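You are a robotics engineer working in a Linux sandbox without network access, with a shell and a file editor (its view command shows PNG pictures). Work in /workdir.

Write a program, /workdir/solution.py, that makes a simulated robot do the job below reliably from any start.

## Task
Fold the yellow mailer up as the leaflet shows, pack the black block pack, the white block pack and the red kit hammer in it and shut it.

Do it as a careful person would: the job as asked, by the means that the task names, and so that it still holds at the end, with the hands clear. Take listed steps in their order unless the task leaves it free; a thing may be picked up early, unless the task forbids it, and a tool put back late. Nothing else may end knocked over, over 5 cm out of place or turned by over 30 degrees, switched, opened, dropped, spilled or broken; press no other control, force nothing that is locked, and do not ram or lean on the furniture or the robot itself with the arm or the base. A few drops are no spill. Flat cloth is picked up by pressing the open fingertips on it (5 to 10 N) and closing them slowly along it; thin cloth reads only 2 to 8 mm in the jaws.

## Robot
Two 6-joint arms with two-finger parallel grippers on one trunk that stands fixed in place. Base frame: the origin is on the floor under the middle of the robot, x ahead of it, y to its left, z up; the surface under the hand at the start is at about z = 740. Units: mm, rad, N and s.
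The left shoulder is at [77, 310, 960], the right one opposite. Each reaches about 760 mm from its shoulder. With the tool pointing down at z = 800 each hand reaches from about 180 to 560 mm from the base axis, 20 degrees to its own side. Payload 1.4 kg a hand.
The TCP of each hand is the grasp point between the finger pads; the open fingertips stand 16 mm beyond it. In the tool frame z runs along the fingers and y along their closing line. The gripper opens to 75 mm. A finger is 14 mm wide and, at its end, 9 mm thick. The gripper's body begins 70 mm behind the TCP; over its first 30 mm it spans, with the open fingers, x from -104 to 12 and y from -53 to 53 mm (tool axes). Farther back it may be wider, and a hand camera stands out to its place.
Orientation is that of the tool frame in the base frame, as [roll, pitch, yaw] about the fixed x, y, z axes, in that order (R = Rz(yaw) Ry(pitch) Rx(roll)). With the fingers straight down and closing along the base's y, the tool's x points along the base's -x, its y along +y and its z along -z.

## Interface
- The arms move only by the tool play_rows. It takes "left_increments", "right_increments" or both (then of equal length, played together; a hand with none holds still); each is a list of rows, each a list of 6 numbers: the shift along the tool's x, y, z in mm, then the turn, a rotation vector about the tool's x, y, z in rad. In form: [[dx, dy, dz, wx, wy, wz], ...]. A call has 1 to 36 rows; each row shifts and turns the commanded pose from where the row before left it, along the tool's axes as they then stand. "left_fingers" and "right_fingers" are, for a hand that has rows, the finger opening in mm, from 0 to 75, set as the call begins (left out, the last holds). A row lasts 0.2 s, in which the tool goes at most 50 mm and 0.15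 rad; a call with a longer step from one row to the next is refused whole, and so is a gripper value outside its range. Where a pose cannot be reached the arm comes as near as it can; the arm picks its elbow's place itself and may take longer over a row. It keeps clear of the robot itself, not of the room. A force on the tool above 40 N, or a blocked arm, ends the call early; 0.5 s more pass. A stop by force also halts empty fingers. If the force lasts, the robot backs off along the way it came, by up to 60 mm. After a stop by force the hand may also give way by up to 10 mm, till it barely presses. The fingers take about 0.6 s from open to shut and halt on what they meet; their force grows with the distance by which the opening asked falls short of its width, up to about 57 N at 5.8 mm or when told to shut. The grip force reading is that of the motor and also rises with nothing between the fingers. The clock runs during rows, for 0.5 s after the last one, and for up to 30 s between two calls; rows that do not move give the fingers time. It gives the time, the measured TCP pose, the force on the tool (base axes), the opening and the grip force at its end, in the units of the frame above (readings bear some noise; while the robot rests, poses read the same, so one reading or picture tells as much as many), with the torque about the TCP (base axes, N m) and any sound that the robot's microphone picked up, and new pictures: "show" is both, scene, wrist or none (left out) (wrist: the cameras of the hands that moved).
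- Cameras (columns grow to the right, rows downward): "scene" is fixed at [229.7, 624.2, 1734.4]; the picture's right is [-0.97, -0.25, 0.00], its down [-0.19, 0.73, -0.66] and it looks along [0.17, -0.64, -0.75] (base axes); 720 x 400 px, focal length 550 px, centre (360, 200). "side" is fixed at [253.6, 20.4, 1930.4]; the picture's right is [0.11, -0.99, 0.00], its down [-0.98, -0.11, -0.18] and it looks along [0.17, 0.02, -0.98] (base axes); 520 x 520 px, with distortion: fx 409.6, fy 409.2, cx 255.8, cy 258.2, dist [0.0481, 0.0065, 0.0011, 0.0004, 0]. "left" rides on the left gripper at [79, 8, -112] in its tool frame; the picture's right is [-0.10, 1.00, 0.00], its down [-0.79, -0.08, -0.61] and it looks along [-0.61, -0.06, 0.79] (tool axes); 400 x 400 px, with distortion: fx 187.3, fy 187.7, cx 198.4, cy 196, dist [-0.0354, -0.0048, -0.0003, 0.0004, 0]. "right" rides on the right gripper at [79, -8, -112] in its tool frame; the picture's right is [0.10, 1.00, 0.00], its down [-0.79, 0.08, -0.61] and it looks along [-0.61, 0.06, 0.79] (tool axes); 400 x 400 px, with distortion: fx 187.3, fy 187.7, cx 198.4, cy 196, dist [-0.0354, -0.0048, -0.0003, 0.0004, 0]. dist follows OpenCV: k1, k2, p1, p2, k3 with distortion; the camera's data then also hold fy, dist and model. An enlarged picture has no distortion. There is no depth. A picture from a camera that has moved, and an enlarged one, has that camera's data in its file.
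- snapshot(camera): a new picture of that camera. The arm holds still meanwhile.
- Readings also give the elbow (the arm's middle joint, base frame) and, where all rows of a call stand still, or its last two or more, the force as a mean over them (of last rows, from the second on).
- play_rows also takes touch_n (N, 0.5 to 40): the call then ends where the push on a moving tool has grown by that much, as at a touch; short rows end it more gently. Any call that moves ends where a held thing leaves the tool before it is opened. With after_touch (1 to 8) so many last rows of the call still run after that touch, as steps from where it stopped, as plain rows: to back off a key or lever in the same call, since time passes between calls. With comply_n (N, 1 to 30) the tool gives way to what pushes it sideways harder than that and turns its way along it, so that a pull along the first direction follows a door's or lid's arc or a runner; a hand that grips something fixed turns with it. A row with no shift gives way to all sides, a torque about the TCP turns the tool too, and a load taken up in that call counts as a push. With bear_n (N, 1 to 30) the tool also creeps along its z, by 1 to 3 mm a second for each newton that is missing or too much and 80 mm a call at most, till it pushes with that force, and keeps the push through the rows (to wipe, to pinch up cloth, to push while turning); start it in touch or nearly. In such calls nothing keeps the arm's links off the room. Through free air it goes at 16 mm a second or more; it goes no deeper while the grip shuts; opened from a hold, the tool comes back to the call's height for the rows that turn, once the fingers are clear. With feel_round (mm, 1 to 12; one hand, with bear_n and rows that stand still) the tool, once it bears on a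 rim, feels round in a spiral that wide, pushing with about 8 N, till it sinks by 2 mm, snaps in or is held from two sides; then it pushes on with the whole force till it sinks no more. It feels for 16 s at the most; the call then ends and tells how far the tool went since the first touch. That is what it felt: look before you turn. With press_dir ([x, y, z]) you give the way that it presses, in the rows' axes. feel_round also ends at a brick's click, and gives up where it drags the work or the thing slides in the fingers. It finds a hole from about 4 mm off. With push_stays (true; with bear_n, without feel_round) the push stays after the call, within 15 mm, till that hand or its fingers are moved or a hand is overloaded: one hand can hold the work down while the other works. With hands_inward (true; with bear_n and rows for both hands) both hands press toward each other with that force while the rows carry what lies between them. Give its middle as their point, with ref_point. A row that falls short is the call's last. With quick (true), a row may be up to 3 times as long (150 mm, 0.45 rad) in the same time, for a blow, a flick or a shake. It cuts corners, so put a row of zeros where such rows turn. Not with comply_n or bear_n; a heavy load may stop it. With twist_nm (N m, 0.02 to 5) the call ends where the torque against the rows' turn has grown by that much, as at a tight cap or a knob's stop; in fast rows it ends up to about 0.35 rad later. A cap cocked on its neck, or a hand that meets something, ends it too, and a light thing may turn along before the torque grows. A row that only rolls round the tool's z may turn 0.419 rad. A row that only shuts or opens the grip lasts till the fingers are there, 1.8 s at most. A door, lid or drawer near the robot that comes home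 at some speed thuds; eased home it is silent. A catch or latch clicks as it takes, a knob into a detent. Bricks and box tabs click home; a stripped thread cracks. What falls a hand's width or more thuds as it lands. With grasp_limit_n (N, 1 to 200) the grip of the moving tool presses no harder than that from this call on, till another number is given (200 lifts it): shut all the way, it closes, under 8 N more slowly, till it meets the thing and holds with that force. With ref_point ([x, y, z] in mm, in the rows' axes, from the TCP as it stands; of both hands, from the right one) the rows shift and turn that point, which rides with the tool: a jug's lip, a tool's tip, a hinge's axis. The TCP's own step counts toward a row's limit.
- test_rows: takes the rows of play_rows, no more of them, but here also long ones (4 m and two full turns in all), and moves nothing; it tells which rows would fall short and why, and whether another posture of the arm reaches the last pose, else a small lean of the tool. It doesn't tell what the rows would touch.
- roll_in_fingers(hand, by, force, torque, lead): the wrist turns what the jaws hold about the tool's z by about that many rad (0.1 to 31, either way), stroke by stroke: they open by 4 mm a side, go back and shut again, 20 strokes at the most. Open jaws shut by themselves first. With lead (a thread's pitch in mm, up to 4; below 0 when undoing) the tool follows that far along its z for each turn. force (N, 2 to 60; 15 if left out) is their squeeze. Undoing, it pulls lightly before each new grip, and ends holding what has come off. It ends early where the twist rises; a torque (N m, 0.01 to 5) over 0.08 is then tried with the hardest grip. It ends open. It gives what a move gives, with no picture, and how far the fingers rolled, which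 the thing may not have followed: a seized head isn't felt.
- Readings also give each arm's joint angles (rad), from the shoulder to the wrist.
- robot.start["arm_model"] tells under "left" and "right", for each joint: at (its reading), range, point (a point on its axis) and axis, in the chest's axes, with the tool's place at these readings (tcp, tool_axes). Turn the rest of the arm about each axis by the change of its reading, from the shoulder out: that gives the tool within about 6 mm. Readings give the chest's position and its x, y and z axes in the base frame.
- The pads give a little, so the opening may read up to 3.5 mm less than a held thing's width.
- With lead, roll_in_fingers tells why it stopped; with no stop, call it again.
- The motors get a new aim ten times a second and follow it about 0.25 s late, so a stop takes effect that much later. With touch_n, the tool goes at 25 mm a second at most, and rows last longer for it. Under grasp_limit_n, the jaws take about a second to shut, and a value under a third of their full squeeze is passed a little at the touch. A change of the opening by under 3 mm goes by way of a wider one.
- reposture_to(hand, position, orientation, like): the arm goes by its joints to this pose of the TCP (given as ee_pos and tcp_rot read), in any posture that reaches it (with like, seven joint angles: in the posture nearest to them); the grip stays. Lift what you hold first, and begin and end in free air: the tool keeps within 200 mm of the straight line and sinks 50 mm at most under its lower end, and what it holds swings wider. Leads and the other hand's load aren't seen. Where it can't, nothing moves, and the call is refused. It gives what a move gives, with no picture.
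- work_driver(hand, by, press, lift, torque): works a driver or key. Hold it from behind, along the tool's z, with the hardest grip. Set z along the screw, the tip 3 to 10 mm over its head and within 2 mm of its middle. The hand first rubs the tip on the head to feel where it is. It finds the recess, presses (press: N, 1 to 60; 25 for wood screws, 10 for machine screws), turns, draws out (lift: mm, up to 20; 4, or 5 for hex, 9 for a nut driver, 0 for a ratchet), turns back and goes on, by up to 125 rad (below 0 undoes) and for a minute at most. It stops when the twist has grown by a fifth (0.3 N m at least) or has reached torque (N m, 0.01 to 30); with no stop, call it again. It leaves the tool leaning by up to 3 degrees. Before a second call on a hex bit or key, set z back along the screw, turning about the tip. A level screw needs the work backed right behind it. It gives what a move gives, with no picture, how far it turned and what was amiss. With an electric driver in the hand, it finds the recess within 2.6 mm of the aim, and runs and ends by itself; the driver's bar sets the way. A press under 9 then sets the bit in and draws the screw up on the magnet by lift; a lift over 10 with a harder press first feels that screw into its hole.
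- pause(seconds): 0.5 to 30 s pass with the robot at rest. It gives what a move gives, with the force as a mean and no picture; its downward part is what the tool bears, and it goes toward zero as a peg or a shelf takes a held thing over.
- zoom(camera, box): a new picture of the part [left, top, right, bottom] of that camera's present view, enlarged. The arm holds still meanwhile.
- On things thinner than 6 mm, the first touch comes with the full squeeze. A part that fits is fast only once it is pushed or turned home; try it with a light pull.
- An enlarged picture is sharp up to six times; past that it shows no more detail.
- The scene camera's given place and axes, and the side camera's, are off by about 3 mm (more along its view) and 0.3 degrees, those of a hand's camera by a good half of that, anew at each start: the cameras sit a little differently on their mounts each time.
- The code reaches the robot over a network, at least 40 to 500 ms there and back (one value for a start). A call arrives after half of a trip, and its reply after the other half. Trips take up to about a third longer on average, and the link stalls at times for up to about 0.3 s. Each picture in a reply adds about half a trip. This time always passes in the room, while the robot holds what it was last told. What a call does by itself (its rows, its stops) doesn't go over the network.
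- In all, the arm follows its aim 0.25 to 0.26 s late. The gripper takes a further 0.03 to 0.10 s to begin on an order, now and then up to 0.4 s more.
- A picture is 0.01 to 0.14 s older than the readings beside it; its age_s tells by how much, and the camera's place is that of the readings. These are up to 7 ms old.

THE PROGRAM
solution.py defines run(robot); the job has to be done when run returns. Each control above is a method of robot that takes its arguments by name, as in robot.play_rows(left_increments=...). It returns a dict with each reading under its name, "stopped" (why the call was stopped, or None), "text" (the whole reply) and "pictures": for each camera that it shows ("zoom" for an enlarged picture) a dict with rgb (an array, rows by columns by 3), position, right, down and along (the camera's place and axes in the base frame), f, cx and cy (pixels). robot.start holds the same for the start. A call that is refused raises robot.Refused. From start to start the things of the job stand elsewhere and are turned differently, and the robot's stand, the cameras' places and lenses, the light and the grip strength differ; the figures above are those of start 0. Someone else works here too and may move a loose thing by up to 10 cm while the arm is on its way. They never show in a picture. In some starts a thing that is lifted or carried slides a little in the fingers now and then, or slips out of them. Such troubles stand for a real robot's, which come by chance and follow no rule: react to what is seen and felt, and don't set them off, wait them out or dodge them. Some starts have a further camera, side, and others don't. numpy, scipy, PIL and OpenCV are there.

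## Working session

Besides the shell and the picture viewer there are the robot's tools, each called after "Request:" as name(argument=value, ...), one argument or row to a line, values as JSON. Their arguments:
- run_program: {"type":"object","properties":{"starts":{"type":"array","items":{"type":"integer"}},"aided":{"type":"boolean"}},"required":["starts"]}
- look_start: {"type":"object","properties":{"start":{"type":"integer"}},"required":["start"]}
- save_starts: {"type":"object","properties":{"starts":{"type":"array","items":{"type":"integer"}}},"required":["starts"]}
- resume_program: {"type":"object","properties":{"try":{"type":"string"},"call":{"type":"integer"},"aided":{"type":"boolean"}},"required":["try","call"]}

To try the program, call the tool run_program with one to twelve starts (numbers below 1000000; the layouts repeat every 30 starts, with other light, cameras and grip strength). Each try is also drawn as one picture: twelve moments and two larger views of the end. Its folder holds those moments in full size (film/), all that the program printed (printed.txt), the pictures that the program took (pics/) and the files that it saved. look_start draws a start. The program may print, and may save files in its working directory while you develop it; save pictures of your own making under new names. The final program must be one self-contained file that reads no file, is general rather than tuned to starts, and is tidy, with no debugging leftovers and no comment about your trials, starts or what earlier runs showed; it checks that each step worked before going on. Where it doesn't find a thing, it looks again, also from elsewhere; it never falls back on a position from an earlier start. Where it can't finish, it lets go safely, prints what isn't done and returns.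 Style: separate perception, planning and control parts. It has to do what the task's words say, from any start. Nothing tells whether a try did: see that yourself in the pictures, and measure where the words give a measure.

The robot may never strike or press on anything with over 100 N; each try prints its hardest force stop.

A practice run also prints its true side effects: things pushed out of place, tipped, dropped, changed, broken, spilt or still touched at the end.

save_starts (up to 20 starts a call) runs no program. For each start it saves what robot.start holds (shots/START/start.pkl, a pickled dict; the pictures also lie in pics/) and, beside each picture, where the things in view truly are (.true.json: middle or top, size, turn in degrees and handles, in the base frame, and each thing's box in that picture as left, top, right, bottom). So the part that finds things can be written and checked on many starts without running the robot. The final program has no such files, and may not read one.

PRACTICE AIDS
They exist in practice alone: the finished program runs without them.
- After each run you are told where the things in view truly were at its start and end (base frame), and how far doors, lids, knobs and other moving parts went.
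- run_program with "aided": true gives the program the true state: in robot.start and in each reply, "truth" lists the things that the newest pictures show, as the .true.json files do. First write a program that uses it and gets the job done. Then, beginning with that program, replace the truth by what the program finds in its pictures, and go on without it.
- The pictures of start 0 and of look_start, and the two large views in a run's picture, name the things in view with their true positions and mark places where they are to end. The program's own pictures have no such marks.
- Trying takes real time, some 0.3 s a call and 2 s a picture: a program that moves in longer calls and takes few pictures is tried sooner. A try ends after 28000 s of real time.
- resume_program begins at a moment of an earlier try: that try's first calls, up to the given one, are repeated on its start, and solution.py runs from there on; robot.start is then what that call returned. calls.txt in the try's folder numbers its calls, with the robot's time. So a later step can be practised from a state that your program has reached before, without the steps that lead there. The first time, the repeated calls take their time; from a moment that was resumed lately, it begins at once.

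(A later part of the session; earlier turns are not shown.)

```bash
cd /workdir/dev; cat p0_geometry.py p1_card.py p4_room.py
```

```text
from contextlib import suppress
from copy import copy
from functools import cached_property, lru_cache, partial
from itertools import islice

import cv2
import numpy as np
from scipy.linalg import block_diag
from scipy.spatial.distance import cdist
from scipy.spatial.transform import Rotation

# ---------------------------------------------------------------- geometry

HANDS = ("left", "right")
SIGN = {"left": 1, "right": -1}
DOWN = np.diag([-1.0, 1.0, -1.0])
UP = np.array([0.0, 0.0, 1.0])


def unit(v):
    v = np.asarray(v, float)
    return v / np.linalg.norm(v)


def turn(axis, degrees):
    """Rotation matrix about an axis."""
    return cv2.Rodrigues(unit(axis) * np.radians(degrees))[0]


def rot_x(degrees):
    return turn((1, 0, 0), degrees)


def rot_y(degrees):
    return turn((0, 1, 0), degrees)


def rot_z(degrees):
    return turn((0, 0, 1), degrees)


def rotvec(matrix):
    return Rotation.from_matrix(matrix[:3, :3]).as_rotvec()


def frame(rotation=np.eye(3), origin=(0, 0, 0)):
    pose = np.eye(4)
    pose[:3, :3] = rotation
    pose[:3, 3] = origin
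    return pose


def inverse(pose):
    return frame(pose[:3, :3].T, -pose[:3, :3].T @ pose[:3, 3])


def apply(pose, points):
    return np.asarray(points, float) @ pose[:3, :3].T + pose[:3, 3]


def hinge(point, axis, degrees):
    """Rigid turn about a line."""
    rotation = turn(axis, degrees)
    return frame(rotation, np.asarray(point, float) - rotation @ point)


def nudge(values):
    """Small pose change from a shift (mm) and a rotation vector (degrees)."""
    return frame(cv2.Rodrigues(np.radians(np.array(values[3:6], float)))[0], values[:3])


def twist(before, after):
    """The small motion between two poses, as the shift of the base's origin and a rotation vector."""
    change = after @ inverse(before) - np.eye(4)
    return np.r_[change[:3, 3], change[2, 1], change[0, 2], change[1, 0]]


def shifted(pose, shift):
    return frame(origin=shift) @ pose


def backed(pose, distance):
    return pose @ frame(origin=(0, 0, -distance))


def blend(a, b, share):
    step = cv2.Rodrigues(rotvec(a[:3, :3].T @ b[:3, :3]) * share)[0]
    return frame(a[:3, :3] @ step, a[:3, 3] + share * (b[:3, 3] - a[:3, 3]))


def gap(a, b):
    """Distance (mm) and angle (degrees) between two poses."""
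    cosine = (np.trace(a[:3, :3].T @ b[:3, :3]) - 1) / 2
    return np.linalg.norm(a[:3, 3] - b[:3, 3]), np.degrees(np.arccos(np.clip(cosine, -1, 1)))


def wrench(force=(0, 0, 0), point=(0, 0, 0), moment=(0, 0, 0)):
    """A force (N) at a point and a moment (N mm), as force and moment about the origin."""
    return np.r_[force, np.cross(point, force) + moment].astype(float)


def move_wrench(pose, load):
    return wrench(pose[:3, :3] @ load[:3], pose[:3, 3], pose[:3, :3] @ load[3:])


def pointing(z, x):
    """The rotation whose z axis is `z` and whose x axis is nearest to `x`."""
    z = unit(z)
    y = unit(np.cross(z, x))
    return np.array([np.cross(y, z), y, z]).T


def heading(pose):
    return np.degrees(np.arctan2(pose[1, 0], pose[0, 0]))


def sin(degrees):
    return np.sin(np.radians(degrees))


def cos(degrees):
    return np.cos(np.radians(degrees))


def wrap(degrees):
    return (degrees + 180) % 360 - 180


# ---------------------------------------------------------------- arm model

JOINT_POINTS = np.array([[60, 0, -41], [80, 0, 0], [80, 0, 264], [325, 0, 324], [364.5, 0, 250], [325, 0, 214.7]])
JOINT_AXES = np.array([[0, 0, 1], [0, 1, 0], [0, 1, 0], [0, 1, 0], [1, 0, 0], [0, 0, 1]], float)
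JOINT_TWISTS = np.array([frame(np.cross(np.eye(3), axis), np.cross(point, axis)) - np.diag([0, 0, 0, 1])
                         for point, axis in zip(JOINT_POINTS, JOINT_AXES)])
JOINT_LOW = np.array([-148, -88, -88, -178, -88, -118.0])
JOINT_HIGH = np.array([148, 118, 85, -2, 88, 118.0])
JOINT_STIFFNESS = np.array([80, 80, 80, 10, 10, 10.0])
TIP = frame(origin=(0, 0, 16))
TIP_AT_REST = frame(DOWN, (281, 0, 83.7)) @ TIP


def read_joints(reply, hand):
    """Joint angles in degrees, counted alike for both arms from the model's rest posture."""
    angles = np.degrees(reply[hand + "_joint angles"])[[0, 1, 3, 4, 5, 6]] - [0, 0, 90, 90, 90, 0]
    return angles * [-SIGN[hand], 1, 1, 1, SIGN[hand], SIGN[hand]]


def read_tip(reply, hand):
    """Pose of the fingertips' middle as the motors give it."""
    rotation = Rotation.from_euler("xyz", reply[hand + "_tcp_rot"]).as_matrix()
    return frame(rotation, reply[hand + "_ee_pos"]) @ TIP


def link_frames(hand, joints):
    """The pose of each link, for one set of joint angles or many."""
    pose, frames = frame(origin=(0, 300 * SIGN[hand], 960)), []
    for twist, angle in zip(JOINT_TWISTS, np.radians(joints).T):
        angle = angle[..., None, None]
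        pose = pose @ (np.eye(4) + np.sin(angle) * twist + (1 - np.cos(angle)) * twist @ twist)
        frames.append(pose)
    return frames


def forward(hand, joints):
    return link_frames(hand, joints)[-1] @ TIP_AT_REST


def joint_torques(hand, joints, load):
    """What each motor bears (N m) for a load: force (N) and its moment about the base's origin (N mm)."""
    frames = np.stack(link_frames(hand, joints), -3)[..., :3, :]
    axes = (frames[..., :3] @ JOINT_AXES[..., None])[..., 0]
    points = (frames[..., :3] @ JOINT_POINTS[..., None])[..., 0] + frames[..., 3]
    return (axes * (load[..., None, 3:] - np.cross(points, load[..., None, :3]))).sum(-1) / 1000


def joint_bends(hand, joints, load):
    """How far (degrees) each joint gives way under a load."""
    return np.degrees(joint_torques(hand, joints, load) / JOINT_STIFFNESS)


def compliance(hand, joints):
    """How far (mm) the fingertips give way for each newton on them, as a matrix."""
    levers = np.array([joint_torques(hand, joints, wrench(axis, forward(hand, joints)[:3, 3])) for axis in np.eye(3)])
    return 1000 * levers / JOINT_STIFFNESS @ levers.T


def solve_joints(hand, tip):
    """Closed-form joint angles for one or many fingertip poses, and the reach (mm) that the arm has to spare."""
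    wrist = tip[..., :3, :] @ (-44, 0, -182.3, 1) - (60, 300 * SIGN[hand], 960)
    base = np.arctan2(wrist[..., 1], wrist[..., 0])
    r = tip[..., :3, :3] @ DOWN
    c, s = np.cos(base)[..., None], np.sin(base)[..., None]
    ahead, aside = c * r[..., 0, :] + s * r[..., 1, :], c * r[..., 1, :] - s * r[..., 0, :]
    pitch = np.arctan2(ahead[..., 2], r[..., 2, 2])
    yaw = -np.arcsin(np.clip(aside[..., 2], -1, 1))
    roll = np.arctan2(aside[..., 0], aside[..., 1])
    out = np.hypot(wrist[..., 0], wrist[..., 1]) - 20 + 74 * np.sin(pitch)
    up = wrist[..., 2] + 74 * np.cos(pitch)
    upper, lower, span = 264.0, np.hypot(245, 60), np.hypot(out, up)
    bend = np.arccos(np.clip((span ** 2 - upper ** 2 - lower ** 2) / (2 * upper * lower), -1, 1))
    shoulder = np.arctan2(out, up) - np.arctan2(lower * np.sin(bend), upper + lower * np.cos(bend))
    elbow = bend - np.arctan2(245, 60)
    joints = np.degrees(np.stack([base, shoulder, elbow, pitch - shoulder - elbow, yaw, roll], -1))
    return joints, upper + lower - span


def reach_margin(hand, tip):
    """Room left to the nearest joint limit (degrees) or to the stretched arm (mm)."""
    joints, spare = solve_joints(hand, tip)
    return np.minimum(spare, np.minimum(joints - JOINT_LOW, JOINT_HIGH - joints).min(-1))


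class ArmErrors:
    """How an arm differs from what its motors tell: the joints' zeros, the seat of its base, that of its camera."""

    SPREAD = np.r_[0.7, 1, 1, 2, 2, 3, 7, 7, 5, 0.6, 0.8, 0.3, 1.5, 2, 3.5, 0.15, 0.15, 0.15]

    def __init__(self, hand, values=np.zeros(18)):
        self.hand, self.values, self.zeros = hand, values, values[:6]
        foot = frame(origin=(60, 300 * SIGN[hand], 920))
        self.seat = foot @ nudge(values[6:12]) @ inverse(foot)

    def true_tip(self, joints):
        return self.seat @ forward(self.hand, joints + self.zeros)

    def true_camera(self, joints, mount):
        return self.true_tip(joints) @ nudge(self.values[12:]) @ mount

    def motor_joints(self, tip, load=np.zeros(6)):
        """The joint angles to command so that the soft arm truly comes to `tip` and there puts on `load`."""
        joints, _ = solve_joints(self.hand, inverse(self.seat) @ tip)
        return joints + joint_bends(self.hand, joints, load) - self.zeros


def _chain(a, b, count, radius):
    return [(*p, radius) for p in np.linspace(a, b, count)]


ARM_BALLS = {
    1: np.array(_chain((80, 0, 40), (80, 0, 264), 5, 45)),
    2: np.array(_chain((110, 0, 315), (325, 0, 324), 7, 40)),
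    3: np.array(_chain((365, 0, 250), (405, 0, 250), 2, 36) + [(365, 0, 295, 34)]),
}
BODY_BALLS = np.array(
    _chain((-44, 0, -112), (-44, 0, -190), 4, 32)
    + [(x, y, -85, 16) for x in (-88, -60, -32, -4) for y in (-32, 0, 32)]
    + _chain((10, 0, -135), (65, 0, -135), 4, 9) + [(88, 0, -134, 19), (-86, 0, -108, 20)])
FINGER_BALLS = np.array(
    [(-3, 4, -2, 4.5), (3, 4, -2, 4.5), (-13, 5, -13, 5), (2, 5, -13, 5), (-23, 6, -24, 6), (-10, 6, -24, 6),
     (2, 6, -24, 6), (-35, 9, -39, 9), (-17, 9, -39, 9), (0, 9, -39, 9), (-52, 12, -59, 12), (-28, 12, -58, 12),
     (-2, 12, -58, 12), (-72, 13, -71, 12), (-90, 13, -75, 12), (-45, 14, -76, 14), (-4, 14, -76, 14)], float)


def hand_balls(opening):
    """Spheres (x, y, z, radius) that cover a gripper, in the fingertips' frame."""
    finger = FINGER_BALLS + (0, opening / 2, 0, 0)
    return np.vstack([finger, finger * (1, -1, 1, 1), BODY_BALLS])


def moved_balls(pose, balls):
    middles = balls[..., :3] @ np.swapaxes(pose[..., :3, :3], -1, -2) + pose[..., None, :3, 3]
    return np.concatenate([middles, np.broadcast_to(balls[..., 3:], (*middles.shape[:-1], 1))], -1)


def arm_balls(hand, joints, opening):
    """Spheres that cover an arm, the fingers' first, for one set of joint angles or many."""
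    frames = link_frames(hand, joints)
    parts = [(frames[-1] @ TIP_AT_REST, hand_balls(opening))] + [(frames[i], b) for i, b in ARM_BALLS.items()]
    return np.concatenate([moved_balls(pose, balls) for pose, balls in parts], -2)


def ball_gap(a, b):
    a, b = a.reshape(-1, 4), b.reshape(-1, 4)
    return (cdist(a[:, :3], b[:, :3]) - a[:, None, 3] - b[None, :, 3]).min()


# ---------------------------------------------------------------- the mailer's shape
# Mailer frame: origin on the table under the floor's middle, x toward the lid, y to the left.

TABLE = 740.0
CARD = 2.8
SIDES = {"left": 1, "right": -1}


def table_place(x, y, yaw):
    return frame(rot_z(yaw), (x, y, TABLE))


def on_table(pose):
    return table_place(*pose[:2, 3], heading(pose))


class Panel:
    """A flat piece of the blank. Its own frame sits on its crease: x points away from the crease, z is up."""

    def __init__(self, parent, crease, outward, outline):
        self.parent = parent
        along = np.array([*outward, 0.0])
        self.flat = frame(np.array([along, np.cross(UP, along), UP]).T, (*crease, CARD / 2))
        corners = apply(inverse(self.flat), [(*p, CARD / 2) for p in outline])
        edges = np.roll(corners, -1, 0) - corners
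        self.corners = corners if np.cross(corners, edges)[:, 2].sum() > 0 else corners[::-1]
        edges = np.roll(self.corners, -1, 0) - self.corners
        self.normals = np.cross(edges, UP) / np.linalg.norm(edges, axis=1)[:, None]
        self.offsets = (self.normals * self.corners).sum(1)
        self.length = self.corners[:, 0].max()
        self.stiffness = 0.0274 * np.ptp(self.corners[abs(self.corners[:, 0]) < 1, 1]) if parent else 0

    def distance(self, points):
        """Distance from the card's surface of points given in the panel's frame."""
        outside = np.maximum((points @ self.normals.T - self.offsets).max(-1), 0)
        return np.hypot(outside, np.maximum(abs(points[..., 2]) - CARD / 2, 0))


def _panels():
    def both(half):
        return half + [(u, -v) for u, v in half[::-1]]

    panels = {
        "floor": Panel(None, (0, 0), (1, 0), both([(-66.5, 108), (66.5, 108)])),
        "front": Panel("floor", (-66.5, 0), (-1, 0), both([(-66.5, 106), (-137.7, 106)])),
        "back": Panel("floor", (66.5, 0), (1, 0), both([(66.5, 105.5), (137.5, 105.5)])),
        "lid": Panel("back", (137.5, 0), (1, 0), both([(137.5, 98), (267.3, 98)])),
        "tuck": Panel("lid", (267.3, 0), (1, 0),
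                      both([(267.3, 92.7), (310, 92.7), (319, 91), (326, 86), (330.7, 79), (332.5, 70)])),
    }
    ear = [(135.5, 106), (133, 143), (119.5, 167.5), (74, 167.5), (69.7, 163.5), (69.7, 106)]
    wing = [(142, 98), (142, 104), (144.5, 113), (152.5, 128), (171, 145), (194.5, 159), (239, 159), (260, 98)]
    for side, s in SIDES.items():
        def add(name, parent, crease, outline):
            panels[f"{side} {name}"] = Panel(parent, (crease[0], s * crease[1]), (0, s), [(u, s * v) for u, v in outline])

        add("front ear", "front", (-66.5, 106), [(-u, v) for u, v in ear])
        add("back ear", "back", (66.5, 106), ear)
        add("wing", "lid", (137.5, 98), wing)
        add("outer", "floor", (0, 108), [(-68.2, 108), (-68.2, 180.2), (68.2, 180.2), (68.2, 108)])
        add("top", f"{side} outer", (0, 180.2), [(-64, 180.2), (-64, 186), (64, 186), (64, 180.2)])
        add("inner", f"{side} top", (0, 186), [(-64, 186), (-61, 255.3), (61, 255.3), (64, 186)])
    return panels


PANELS = _panels()


@lru_cache(4000)
def _crease_frames(angles):
    frames = {}
    for (name, panel), angle in zip(PANELS.items(), angles):
        base = frames[panel.parent] @ inverse(PANELS[panel.parent].flat) if panel.parent else np.eye(4)
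        c, s = cos(angle), sin(angle)
        frames[name] = base @ panel.flat @ frame([[c, 0, -s], [0, 1, 0], [s, 0, c]])
    return frames


def crease_frames(angles):
    """Every panel's frame in the mailer frame, for crease angles in degrees (flat where none is given)."""
    return _crease_frames(tuple(angles.get(name, 0) for name in PANELS))


def set_angle(most):
    """The angle that a crease keeps after it was folded this far."""
    return max(0.0, 0.557 * most - 7)


def crease_moment(name, angle, kept=0.0):
    """The moment (N mm) that holds a crease at this angle, if it has kept the angle `kept` so far."""
    elastic = max(12.6, 7 + 0.443 * abs(angle))
    return PANELS[name].stiffness * np.clip(angle - kept, -elastic, elastic)


# ---------------------------------------------------------------- planning: room for the arms

NO_LOAD, NO_BALLS = np.zeros(6), np.zeros((0, 4))
PAST_FINGERS = unit((-0.27, 0, 0.96))
MOST_BEND = 13
FINGER_COUNT, HAND_COUNT = 2 * len(FINGER_BALLS), len(hand_balls(0))
SHOULDERS = np.array([(65, y, z, 75) for y in (-300, 300) for z in (900, 930, 960, 990)])
PLATE_MIDDLE, PLATE_HALF = np.array([47, 0, 822]), np.array([123, 425, 43])


class Way:
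    """A pose of the fingertips, the load that the hand puts on there, and the creases' angles then."""

    def __init__(self, pose, load=NO_LOAD, angles=None):
        self.pose, self.load, self.angles = pose, load, angles


class Step:
    """One stretch of a hand's work, in the mailer's frame.

    `fingers` is the opening asked for and `width` the one expected; `touch` names what the fingers may meet.
    After the step the opening has to lie within `holds`, and the hand within `slack` of its aim; then it waits for `hold` seconds."""

    def __init__(self, name, ways, fingers=None, width=None, grip=None, pace=10, touch=(), rows=1, hold=0, holds=None, slack=45):
        self.name, self.ways, self.fingers, self.grip = name, ways, fingers, grip
        self.width = fingers if width is None else width
        self.pace, self.touch, self.rows, self.hold, self.holds, self.slack = pace, touch, rows, hold, holds, slack


def card_gap(balls, states, touch=()):
    """The least room (mm) between spheres in the mailer's frame and the card or the table, and what sets it.

    `balls` has one set of spheres for each of the card's `states`."""
    frames = [crease_frames(angles) for angles in states]
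    gaps = {"table": balls[..., 2]}
    for name, panel in PANELS.items():
        poses = np.array([f[name] for f in frames])
        gaps[name] = panel.distance((balls[..., :3] - poses[:, None, :3, 3]) @ poses[:, :3, :3])
    allowance = 11 * (np.arange(balls.shape[1]) < FINGER_COUNT)
    return min(((d - balls[..., 3] + allowance * (name in touch)).min(), name) for name, d in gaps.items())


def body_gap(balls):
    """The least room (mm) between a hand's spheres and the robot's plate or shoulders."""
    outside = np.maximum(abs(balls[..., :3] - PLATE_MIDDLE) - PLATE_HALF, 0)
    return min((np.linalg.norm(outside, axis=-1) - balls[..., 3]).min() - 10, ball_gap(balls, SHOULDERS))


def station(hand, swing, radius, height, tilt):
    """A pose in free air, with the arm swung toward the robot's middle and the fingers leaning outward."""
    out = SIGN[hand]
    return frame(rot_z(-out * swing) @ rot_y(-tilt) @ DOWN, (60 + radius * cos(swing), out * (300 - radius * sin(swing)), height))


class Room:
    """What one arm has to keep clear of: the card, the robot, the clutter, the other arm and the things to pack."""

    def __init__(self, errors, place, angles, clutter, arm=NO_BALLS, things=NO_BALLS):
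        self.hand, self.errors, self.place, self.angles = errors.hand, errors, place, angles
        self.clutter, self.arm, self.things = clutter, arm, things

    def changed(self, **changes):
        room = copy(self)
        vars(room).update(changes)
        return room

    def gaps(self, balls, states, touch=()):
        gaps = [(body_gap(balls[:, :HAND_COUNT]), "the robot"),
                card_gap(moved_balls(inverse(self.place), balls), states, touch)]
        if self.clutter:
            gaps.append((self.clutter.gap(balls[:, FINGER_COUNT * ("clutter" in touch):]), "clutter"))
        if len(self.arm):
            gaps.append((ball_gap(balls, self.arm) - 15, "the other arm"))
        if len(self.things):
            gaps.append((ball_gap(balls, self.things), "a thing"))
        return gaps

    def reach(self, poses, loads=NO_LOAD):
        """The room left to the arm's limits, both where it truly is and where it is told to be."""
        told = forward(self.hand, self.errors.motor_joints(poses, loads))
        return np.minimum(reach_margin(self.hand, poses), reach_margin(self.hand, told))

    def margins(self, steps):
        """For each step and each kind of limit, the room that is left: (mm or degrees, what limits, step)."""
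        found, angles = [], self.angles
        for step in steps:
            states = []
            for way in step.ways:
                angles = way.angles or angles
                states.append(angles)
            poses = self.place @ np.array([way.pose for way in step.ways])
            loads = np.array([move_wrench(self.place, way.load) for way in step.ways])
            joints = solve_joints(self.hand, poses)[0]
            gaps = [(self.reach(poses, loads).min(), "reach"),
                    (2.5 * (MOST_BEND - abs(joint_bends(self.hand, joints, loads)).max()), "the arm's softness"),
                    *self.gaps(arm_balls(self.hand, joints, step.width), states, step.touch)]
            found += [(room, what, step.name) for room, what in gaps]
        return found

    def score(self, steps):
        return soft_least([room for room, *_ in self.margins(steps)])

    def clearance(self, joints, opening, cargo=NO_BALLS):
        """The least room (mm) around the arm in any of these postures, with `cargo` riding on the hand."""
        balls = np.concatenate([arm_balls(self.hand, joints, opening), moved_balls(forward(self.hand, joints), cargo)], 1)
        return min(self.gaps(balls, [self.angles]))[0]

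    def sliding(self, target, grip=None):
        """The room left to the card, and to the hand that holds it at `grip`, on the way to another place."""
        places = np.array([blend(self.place, target, share) for share in np.linspace(0.2, 1, 5)])
        card = edge_points(panel_poses(np.eye(4), self.angles))[::3]
        rooms = [self.clutter.gap(moved_balls(places, np.c_[card, np.zeros(len(card))]))]
        if grip is not None:
            rooms += [self.reach(places @ grip).min(), body_gap(moved_balls(places @ grip, hand_balls(0)))]
        return min(rooms)

    def way_out(self, pose, opening):
        """Poses on the clearest short way from between the card's panels."""
        ways = [[shifted(pose, share * 65 * unit(up * UP - back * pose[:3, 2] + out * aside)) for share in (0.3, 0.6, 1)]
                for aside in [unit((pose - self.place)[:3, 3] * (1, 1, 0))]
                for up, back, out in ((0, 1, 0), (1, 0, 0), (1, 1, 0), (0, 1, 1), (0.2, 0, 1))]
        return max(ways, key=lambda way: min(self.reach(np.array(way)).min(), 15)
                   + sum(min(self.clearance(solve_joints(self.hand, pose[None])[0], opening), 10) for pose in way))

    def route(self, start, end, opening, cargo=NO_BALLS):
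        """Stations on a short and clear way between two poses, with the joints going straight from one to the next."""
        def near(pose):
            return [pose, backed(pose, 50), *(shifted(pose, (x, 0, z)) for x, z in ((0, 50), (50, 60), (0, 110), (20, 180)))]

        high = [station(self.hand, swing, *rest) for swing in (0, 35, 65) for rest in ((250, 1010, 10), (330, 1090, 30), (380, 940, 25))]
        poses = np.array(near(start) + near(end) + high)
        joints, usable = solve_joints(self.hand, poses)[0], self.reach(poses) > 6
        usable[[0, 6]] = True

        def length(a, b):
            return abs((joints[a] - joints[b]) * (1, 1, 1, 0.6, 0.6, 0.4)).max()

        @lru_cache(None)
        def room(a, b):
            return self.clearance(np.linspace(joints[a], joints[b], 3 + int(length(a, b) / 2.5)), opening, cargo)

        paths = {tuple(dict.fromkeys((0, a, b, c, 6))) for a in range(6) for b in (0, *range(12, len(poses))) for c in range(6, 12)}
        paths = sorted((path for path in paths if usable[list(path)].all() and path[-1] == 6),
                       key=lambda path: sum(length(a, b) + 3 for a, b in zip(path, path[1:])))
        for wanted in (22, 12, 5, -4):
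            for path in paths:
                if all(room(a, b) > min(wanted, room(a, a) - 2, room(b, b) - 2) and min(room(b, b) - wanted, b != 6) >= 0
                       for a, b in zip(path, path[1:])):
                    return poses[list(path[1:])]
        return None


def viewpoints(room, mount, target, scatter, distances, count, steep=0.45):
    """Up to `count` free poses from which the hand's camera sees the surroundings of a point past its fingers."""
    random, tries = np.random.default_rng(0), 25 * count
    tilts = np.c_[random.uniform(0, 360, tries), 66 * random.random(tries) ** 0.7, random.uniform(0, 360, tries)]
    poses = np.tile(np.eye(4), (tries, 1, 1))
    poses[:, :3, :3] = Rotation.from_euler("ZYZ", tilts, degrees=True).as_matrix() @ DOWN
    sight_line = mount[:3, 3] + np.outer(random.uniform(*distances, tries), PAST_FINGERS)
    poses[:, :3, 3] = target + random.uniform(-1, 1, (tries, 3)) * scatter - np.einsum("nij,nj->ni", poses[:, :3, :3], sight_line)
    ray = (poses @ mount)[:, :3, 3] - target
    poses = poses[ray[:, 2] > steep * np.linalg.norm(ray, axis=1)]
    free = (pose for pose in poses[room.reach(poses) > 12] if room.clearance(solve_joints(room.hand, pose[None])[0], 75) > 35)
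    return list(islice(free, count))


def information(room, mount, pose):
    """What a picture from this pose would tell about the mailer's place and creases, and how many edge points it has."""
    camera, poses = pose @ mount, panel_poses(room.place, room.angles)
    contours = Contours(poses, camera[:3, 3])
    rays = apply(inverse(camera), contours.points)
    arms = np.vstack([arm_balls(room.hand, solve_joints(room.hand, pose)[0], 75), room.arm])
    shown = (abs(rays[:, :2]).max(1) < rays[:, 2]) & ~hidden_by(arms, camera, rays)
    slopes = edge_slopes(contours, hinge_twists(room.place, poses))
    weights = shown * np.where(contours.free, 1, 0.3) / (3 * (0.5 + (rays[:, 2] / 370) ** 2))
    return slopes.T * weights @ slopes, shown.sum()


def telling_views(room, mount, start, variance, count):
    """The poses whose pictures, together, leave least doubt about the mailer."""
    top = edge_points(panel_poses(room.place, room.angles))[:, 2].max()
    target = (*room.place[:2, 3], 0.7 * TABLE + 0.3 * top)
    choices = [(pose, information(room, mount, pose)[0]) for pose in viewpoints(room, mount, target, (50, 70, 30), (230, 400), 45)]
    known, chosen = np.linalg.inv(variance), [start]
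    enough = np.r_[0.3, 0.3, 0.3, 0.15, 0.15, 0.15, np.full(len(CREASES), 0.8)] ** 2

    def cost(choice):
        travel = abs(np.subtract(*solve_joints(room.hand, np.array([choice[0], chosen[-1]]))[0])).max()
        return np.log(np.diag(np.linalg.inv(known + choice[1])) + enough).sum() + travel / 150

    while choices and len(chosen) <= count:
        pose, gained = min(choices, key=cost)
        choices = [choice for choice in choices if gap(choice[0] @ mount, pose @ mount)[0] > 100]
        known = known + gained
        chosen.append(pose)
    return chosen[1:]


def overhead_view(room, mount, start, target):
    """A pose, not far from the present one, from which the camera looks down on a point as steeply as it can."""
    def cost(pose):
        travel = abs(np.subtract(*solve_joints(room.hand, np.array([pose, start]))[0])).max()
        return travel / 1500 - unit((pose @ mount)[:3, 3] - target)[2]

    for steep in (0.93, 0.8, 0.62):
        poses = viewpoints(room, mount, target, (15, 15, 0), (210, 300), 50, steep)
        if poses:
            return min(poses, key=cost)
    return None


def varied_views(room, mount, count):
    """Poses that see the flat blank from postures as unlike as can be, in an order that makes short moves."""
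    poses = [pose for pose in viewpoints(room, mount, apply(room.place, (40, 0, 0)), (110, 140, 0), (210, 390), 110)
             if information(room, mount, pose)[1] > 75]
    joints = solve_joints(room.hand, np.array(poses))[0]
    apart = cdist(*[joints * (1, 1, 1, 1, 1, 0.5)] * 2)
    chosen = [apart.sum(1).argmin()]
    while len(chosen) < min(count, len(poses)):
        chosen.append(apart[chosen].min(0).argmax())
    order = [chosen.pop(0)]
    while chosen:
        order.append(chosen.pop(apart[order[-1], chosen].argmin()))
    return [poses[index] for index in order]


def swept(hand, place, steps):
    """Spheres that cover all the room that an arm takes in these steps."""
    parts = []
    for step in steps:
        poses = place @ np.array([way.pose for way in step.ways[::-3]])
        parts.append(arm_balls(hand, solve_joints(hand, poses)[0], step.width).reshape(-1, 4))
    return np.vstack(parts)


def staying(steps, work):
    """These steps, and a last one in which the hand stays where it is while another's work moves the card."""
    states = [way.angles for step in work for way in step.ways if way.angles][::-2]
    last = steps[-1]
    return steps + [Step("stay", [Way(last.ways[-1].pose, angles=a) for a in states], None, last.width, touch=last.touch)]


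def search(score, seeds, strides, enough, rounds=4):
    """Raise a score by changing one value at a time, from the best of some seeds, until it is enough.

    No value strays from the seed by more than four of its strides."""
    best, values = max((score(*seed), tuple(seed)) for seed in seeds)
    seed, strides, most = values, np.array(strides, float), 4.01 * np.array(strides)
    for _ in range(rounds):
        for _ in range(6):
            before = best
            for change in np.diag(strides)[strides > 0]:
                for sign in (1, -1):
                    while best < enough:
                        tried = tuple(values + sign * change)
                        result = score(*tried) if (abs(np.subtract(tried, seed)) <= most).all() else -np.inf
                        if result <= best + 0.01:
                            break
                        best, values = result, tried
            if best < before + 0.1:
                break
        strides /= 2
    return values, best


def soft_least(values, width=2.0):
    """A little under the least of the values; it rises when any of the lowest does."""
    values = np.array(values)
    return values.min() - width * np.log(np.exp((values.min() - values) / width).sum())
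```

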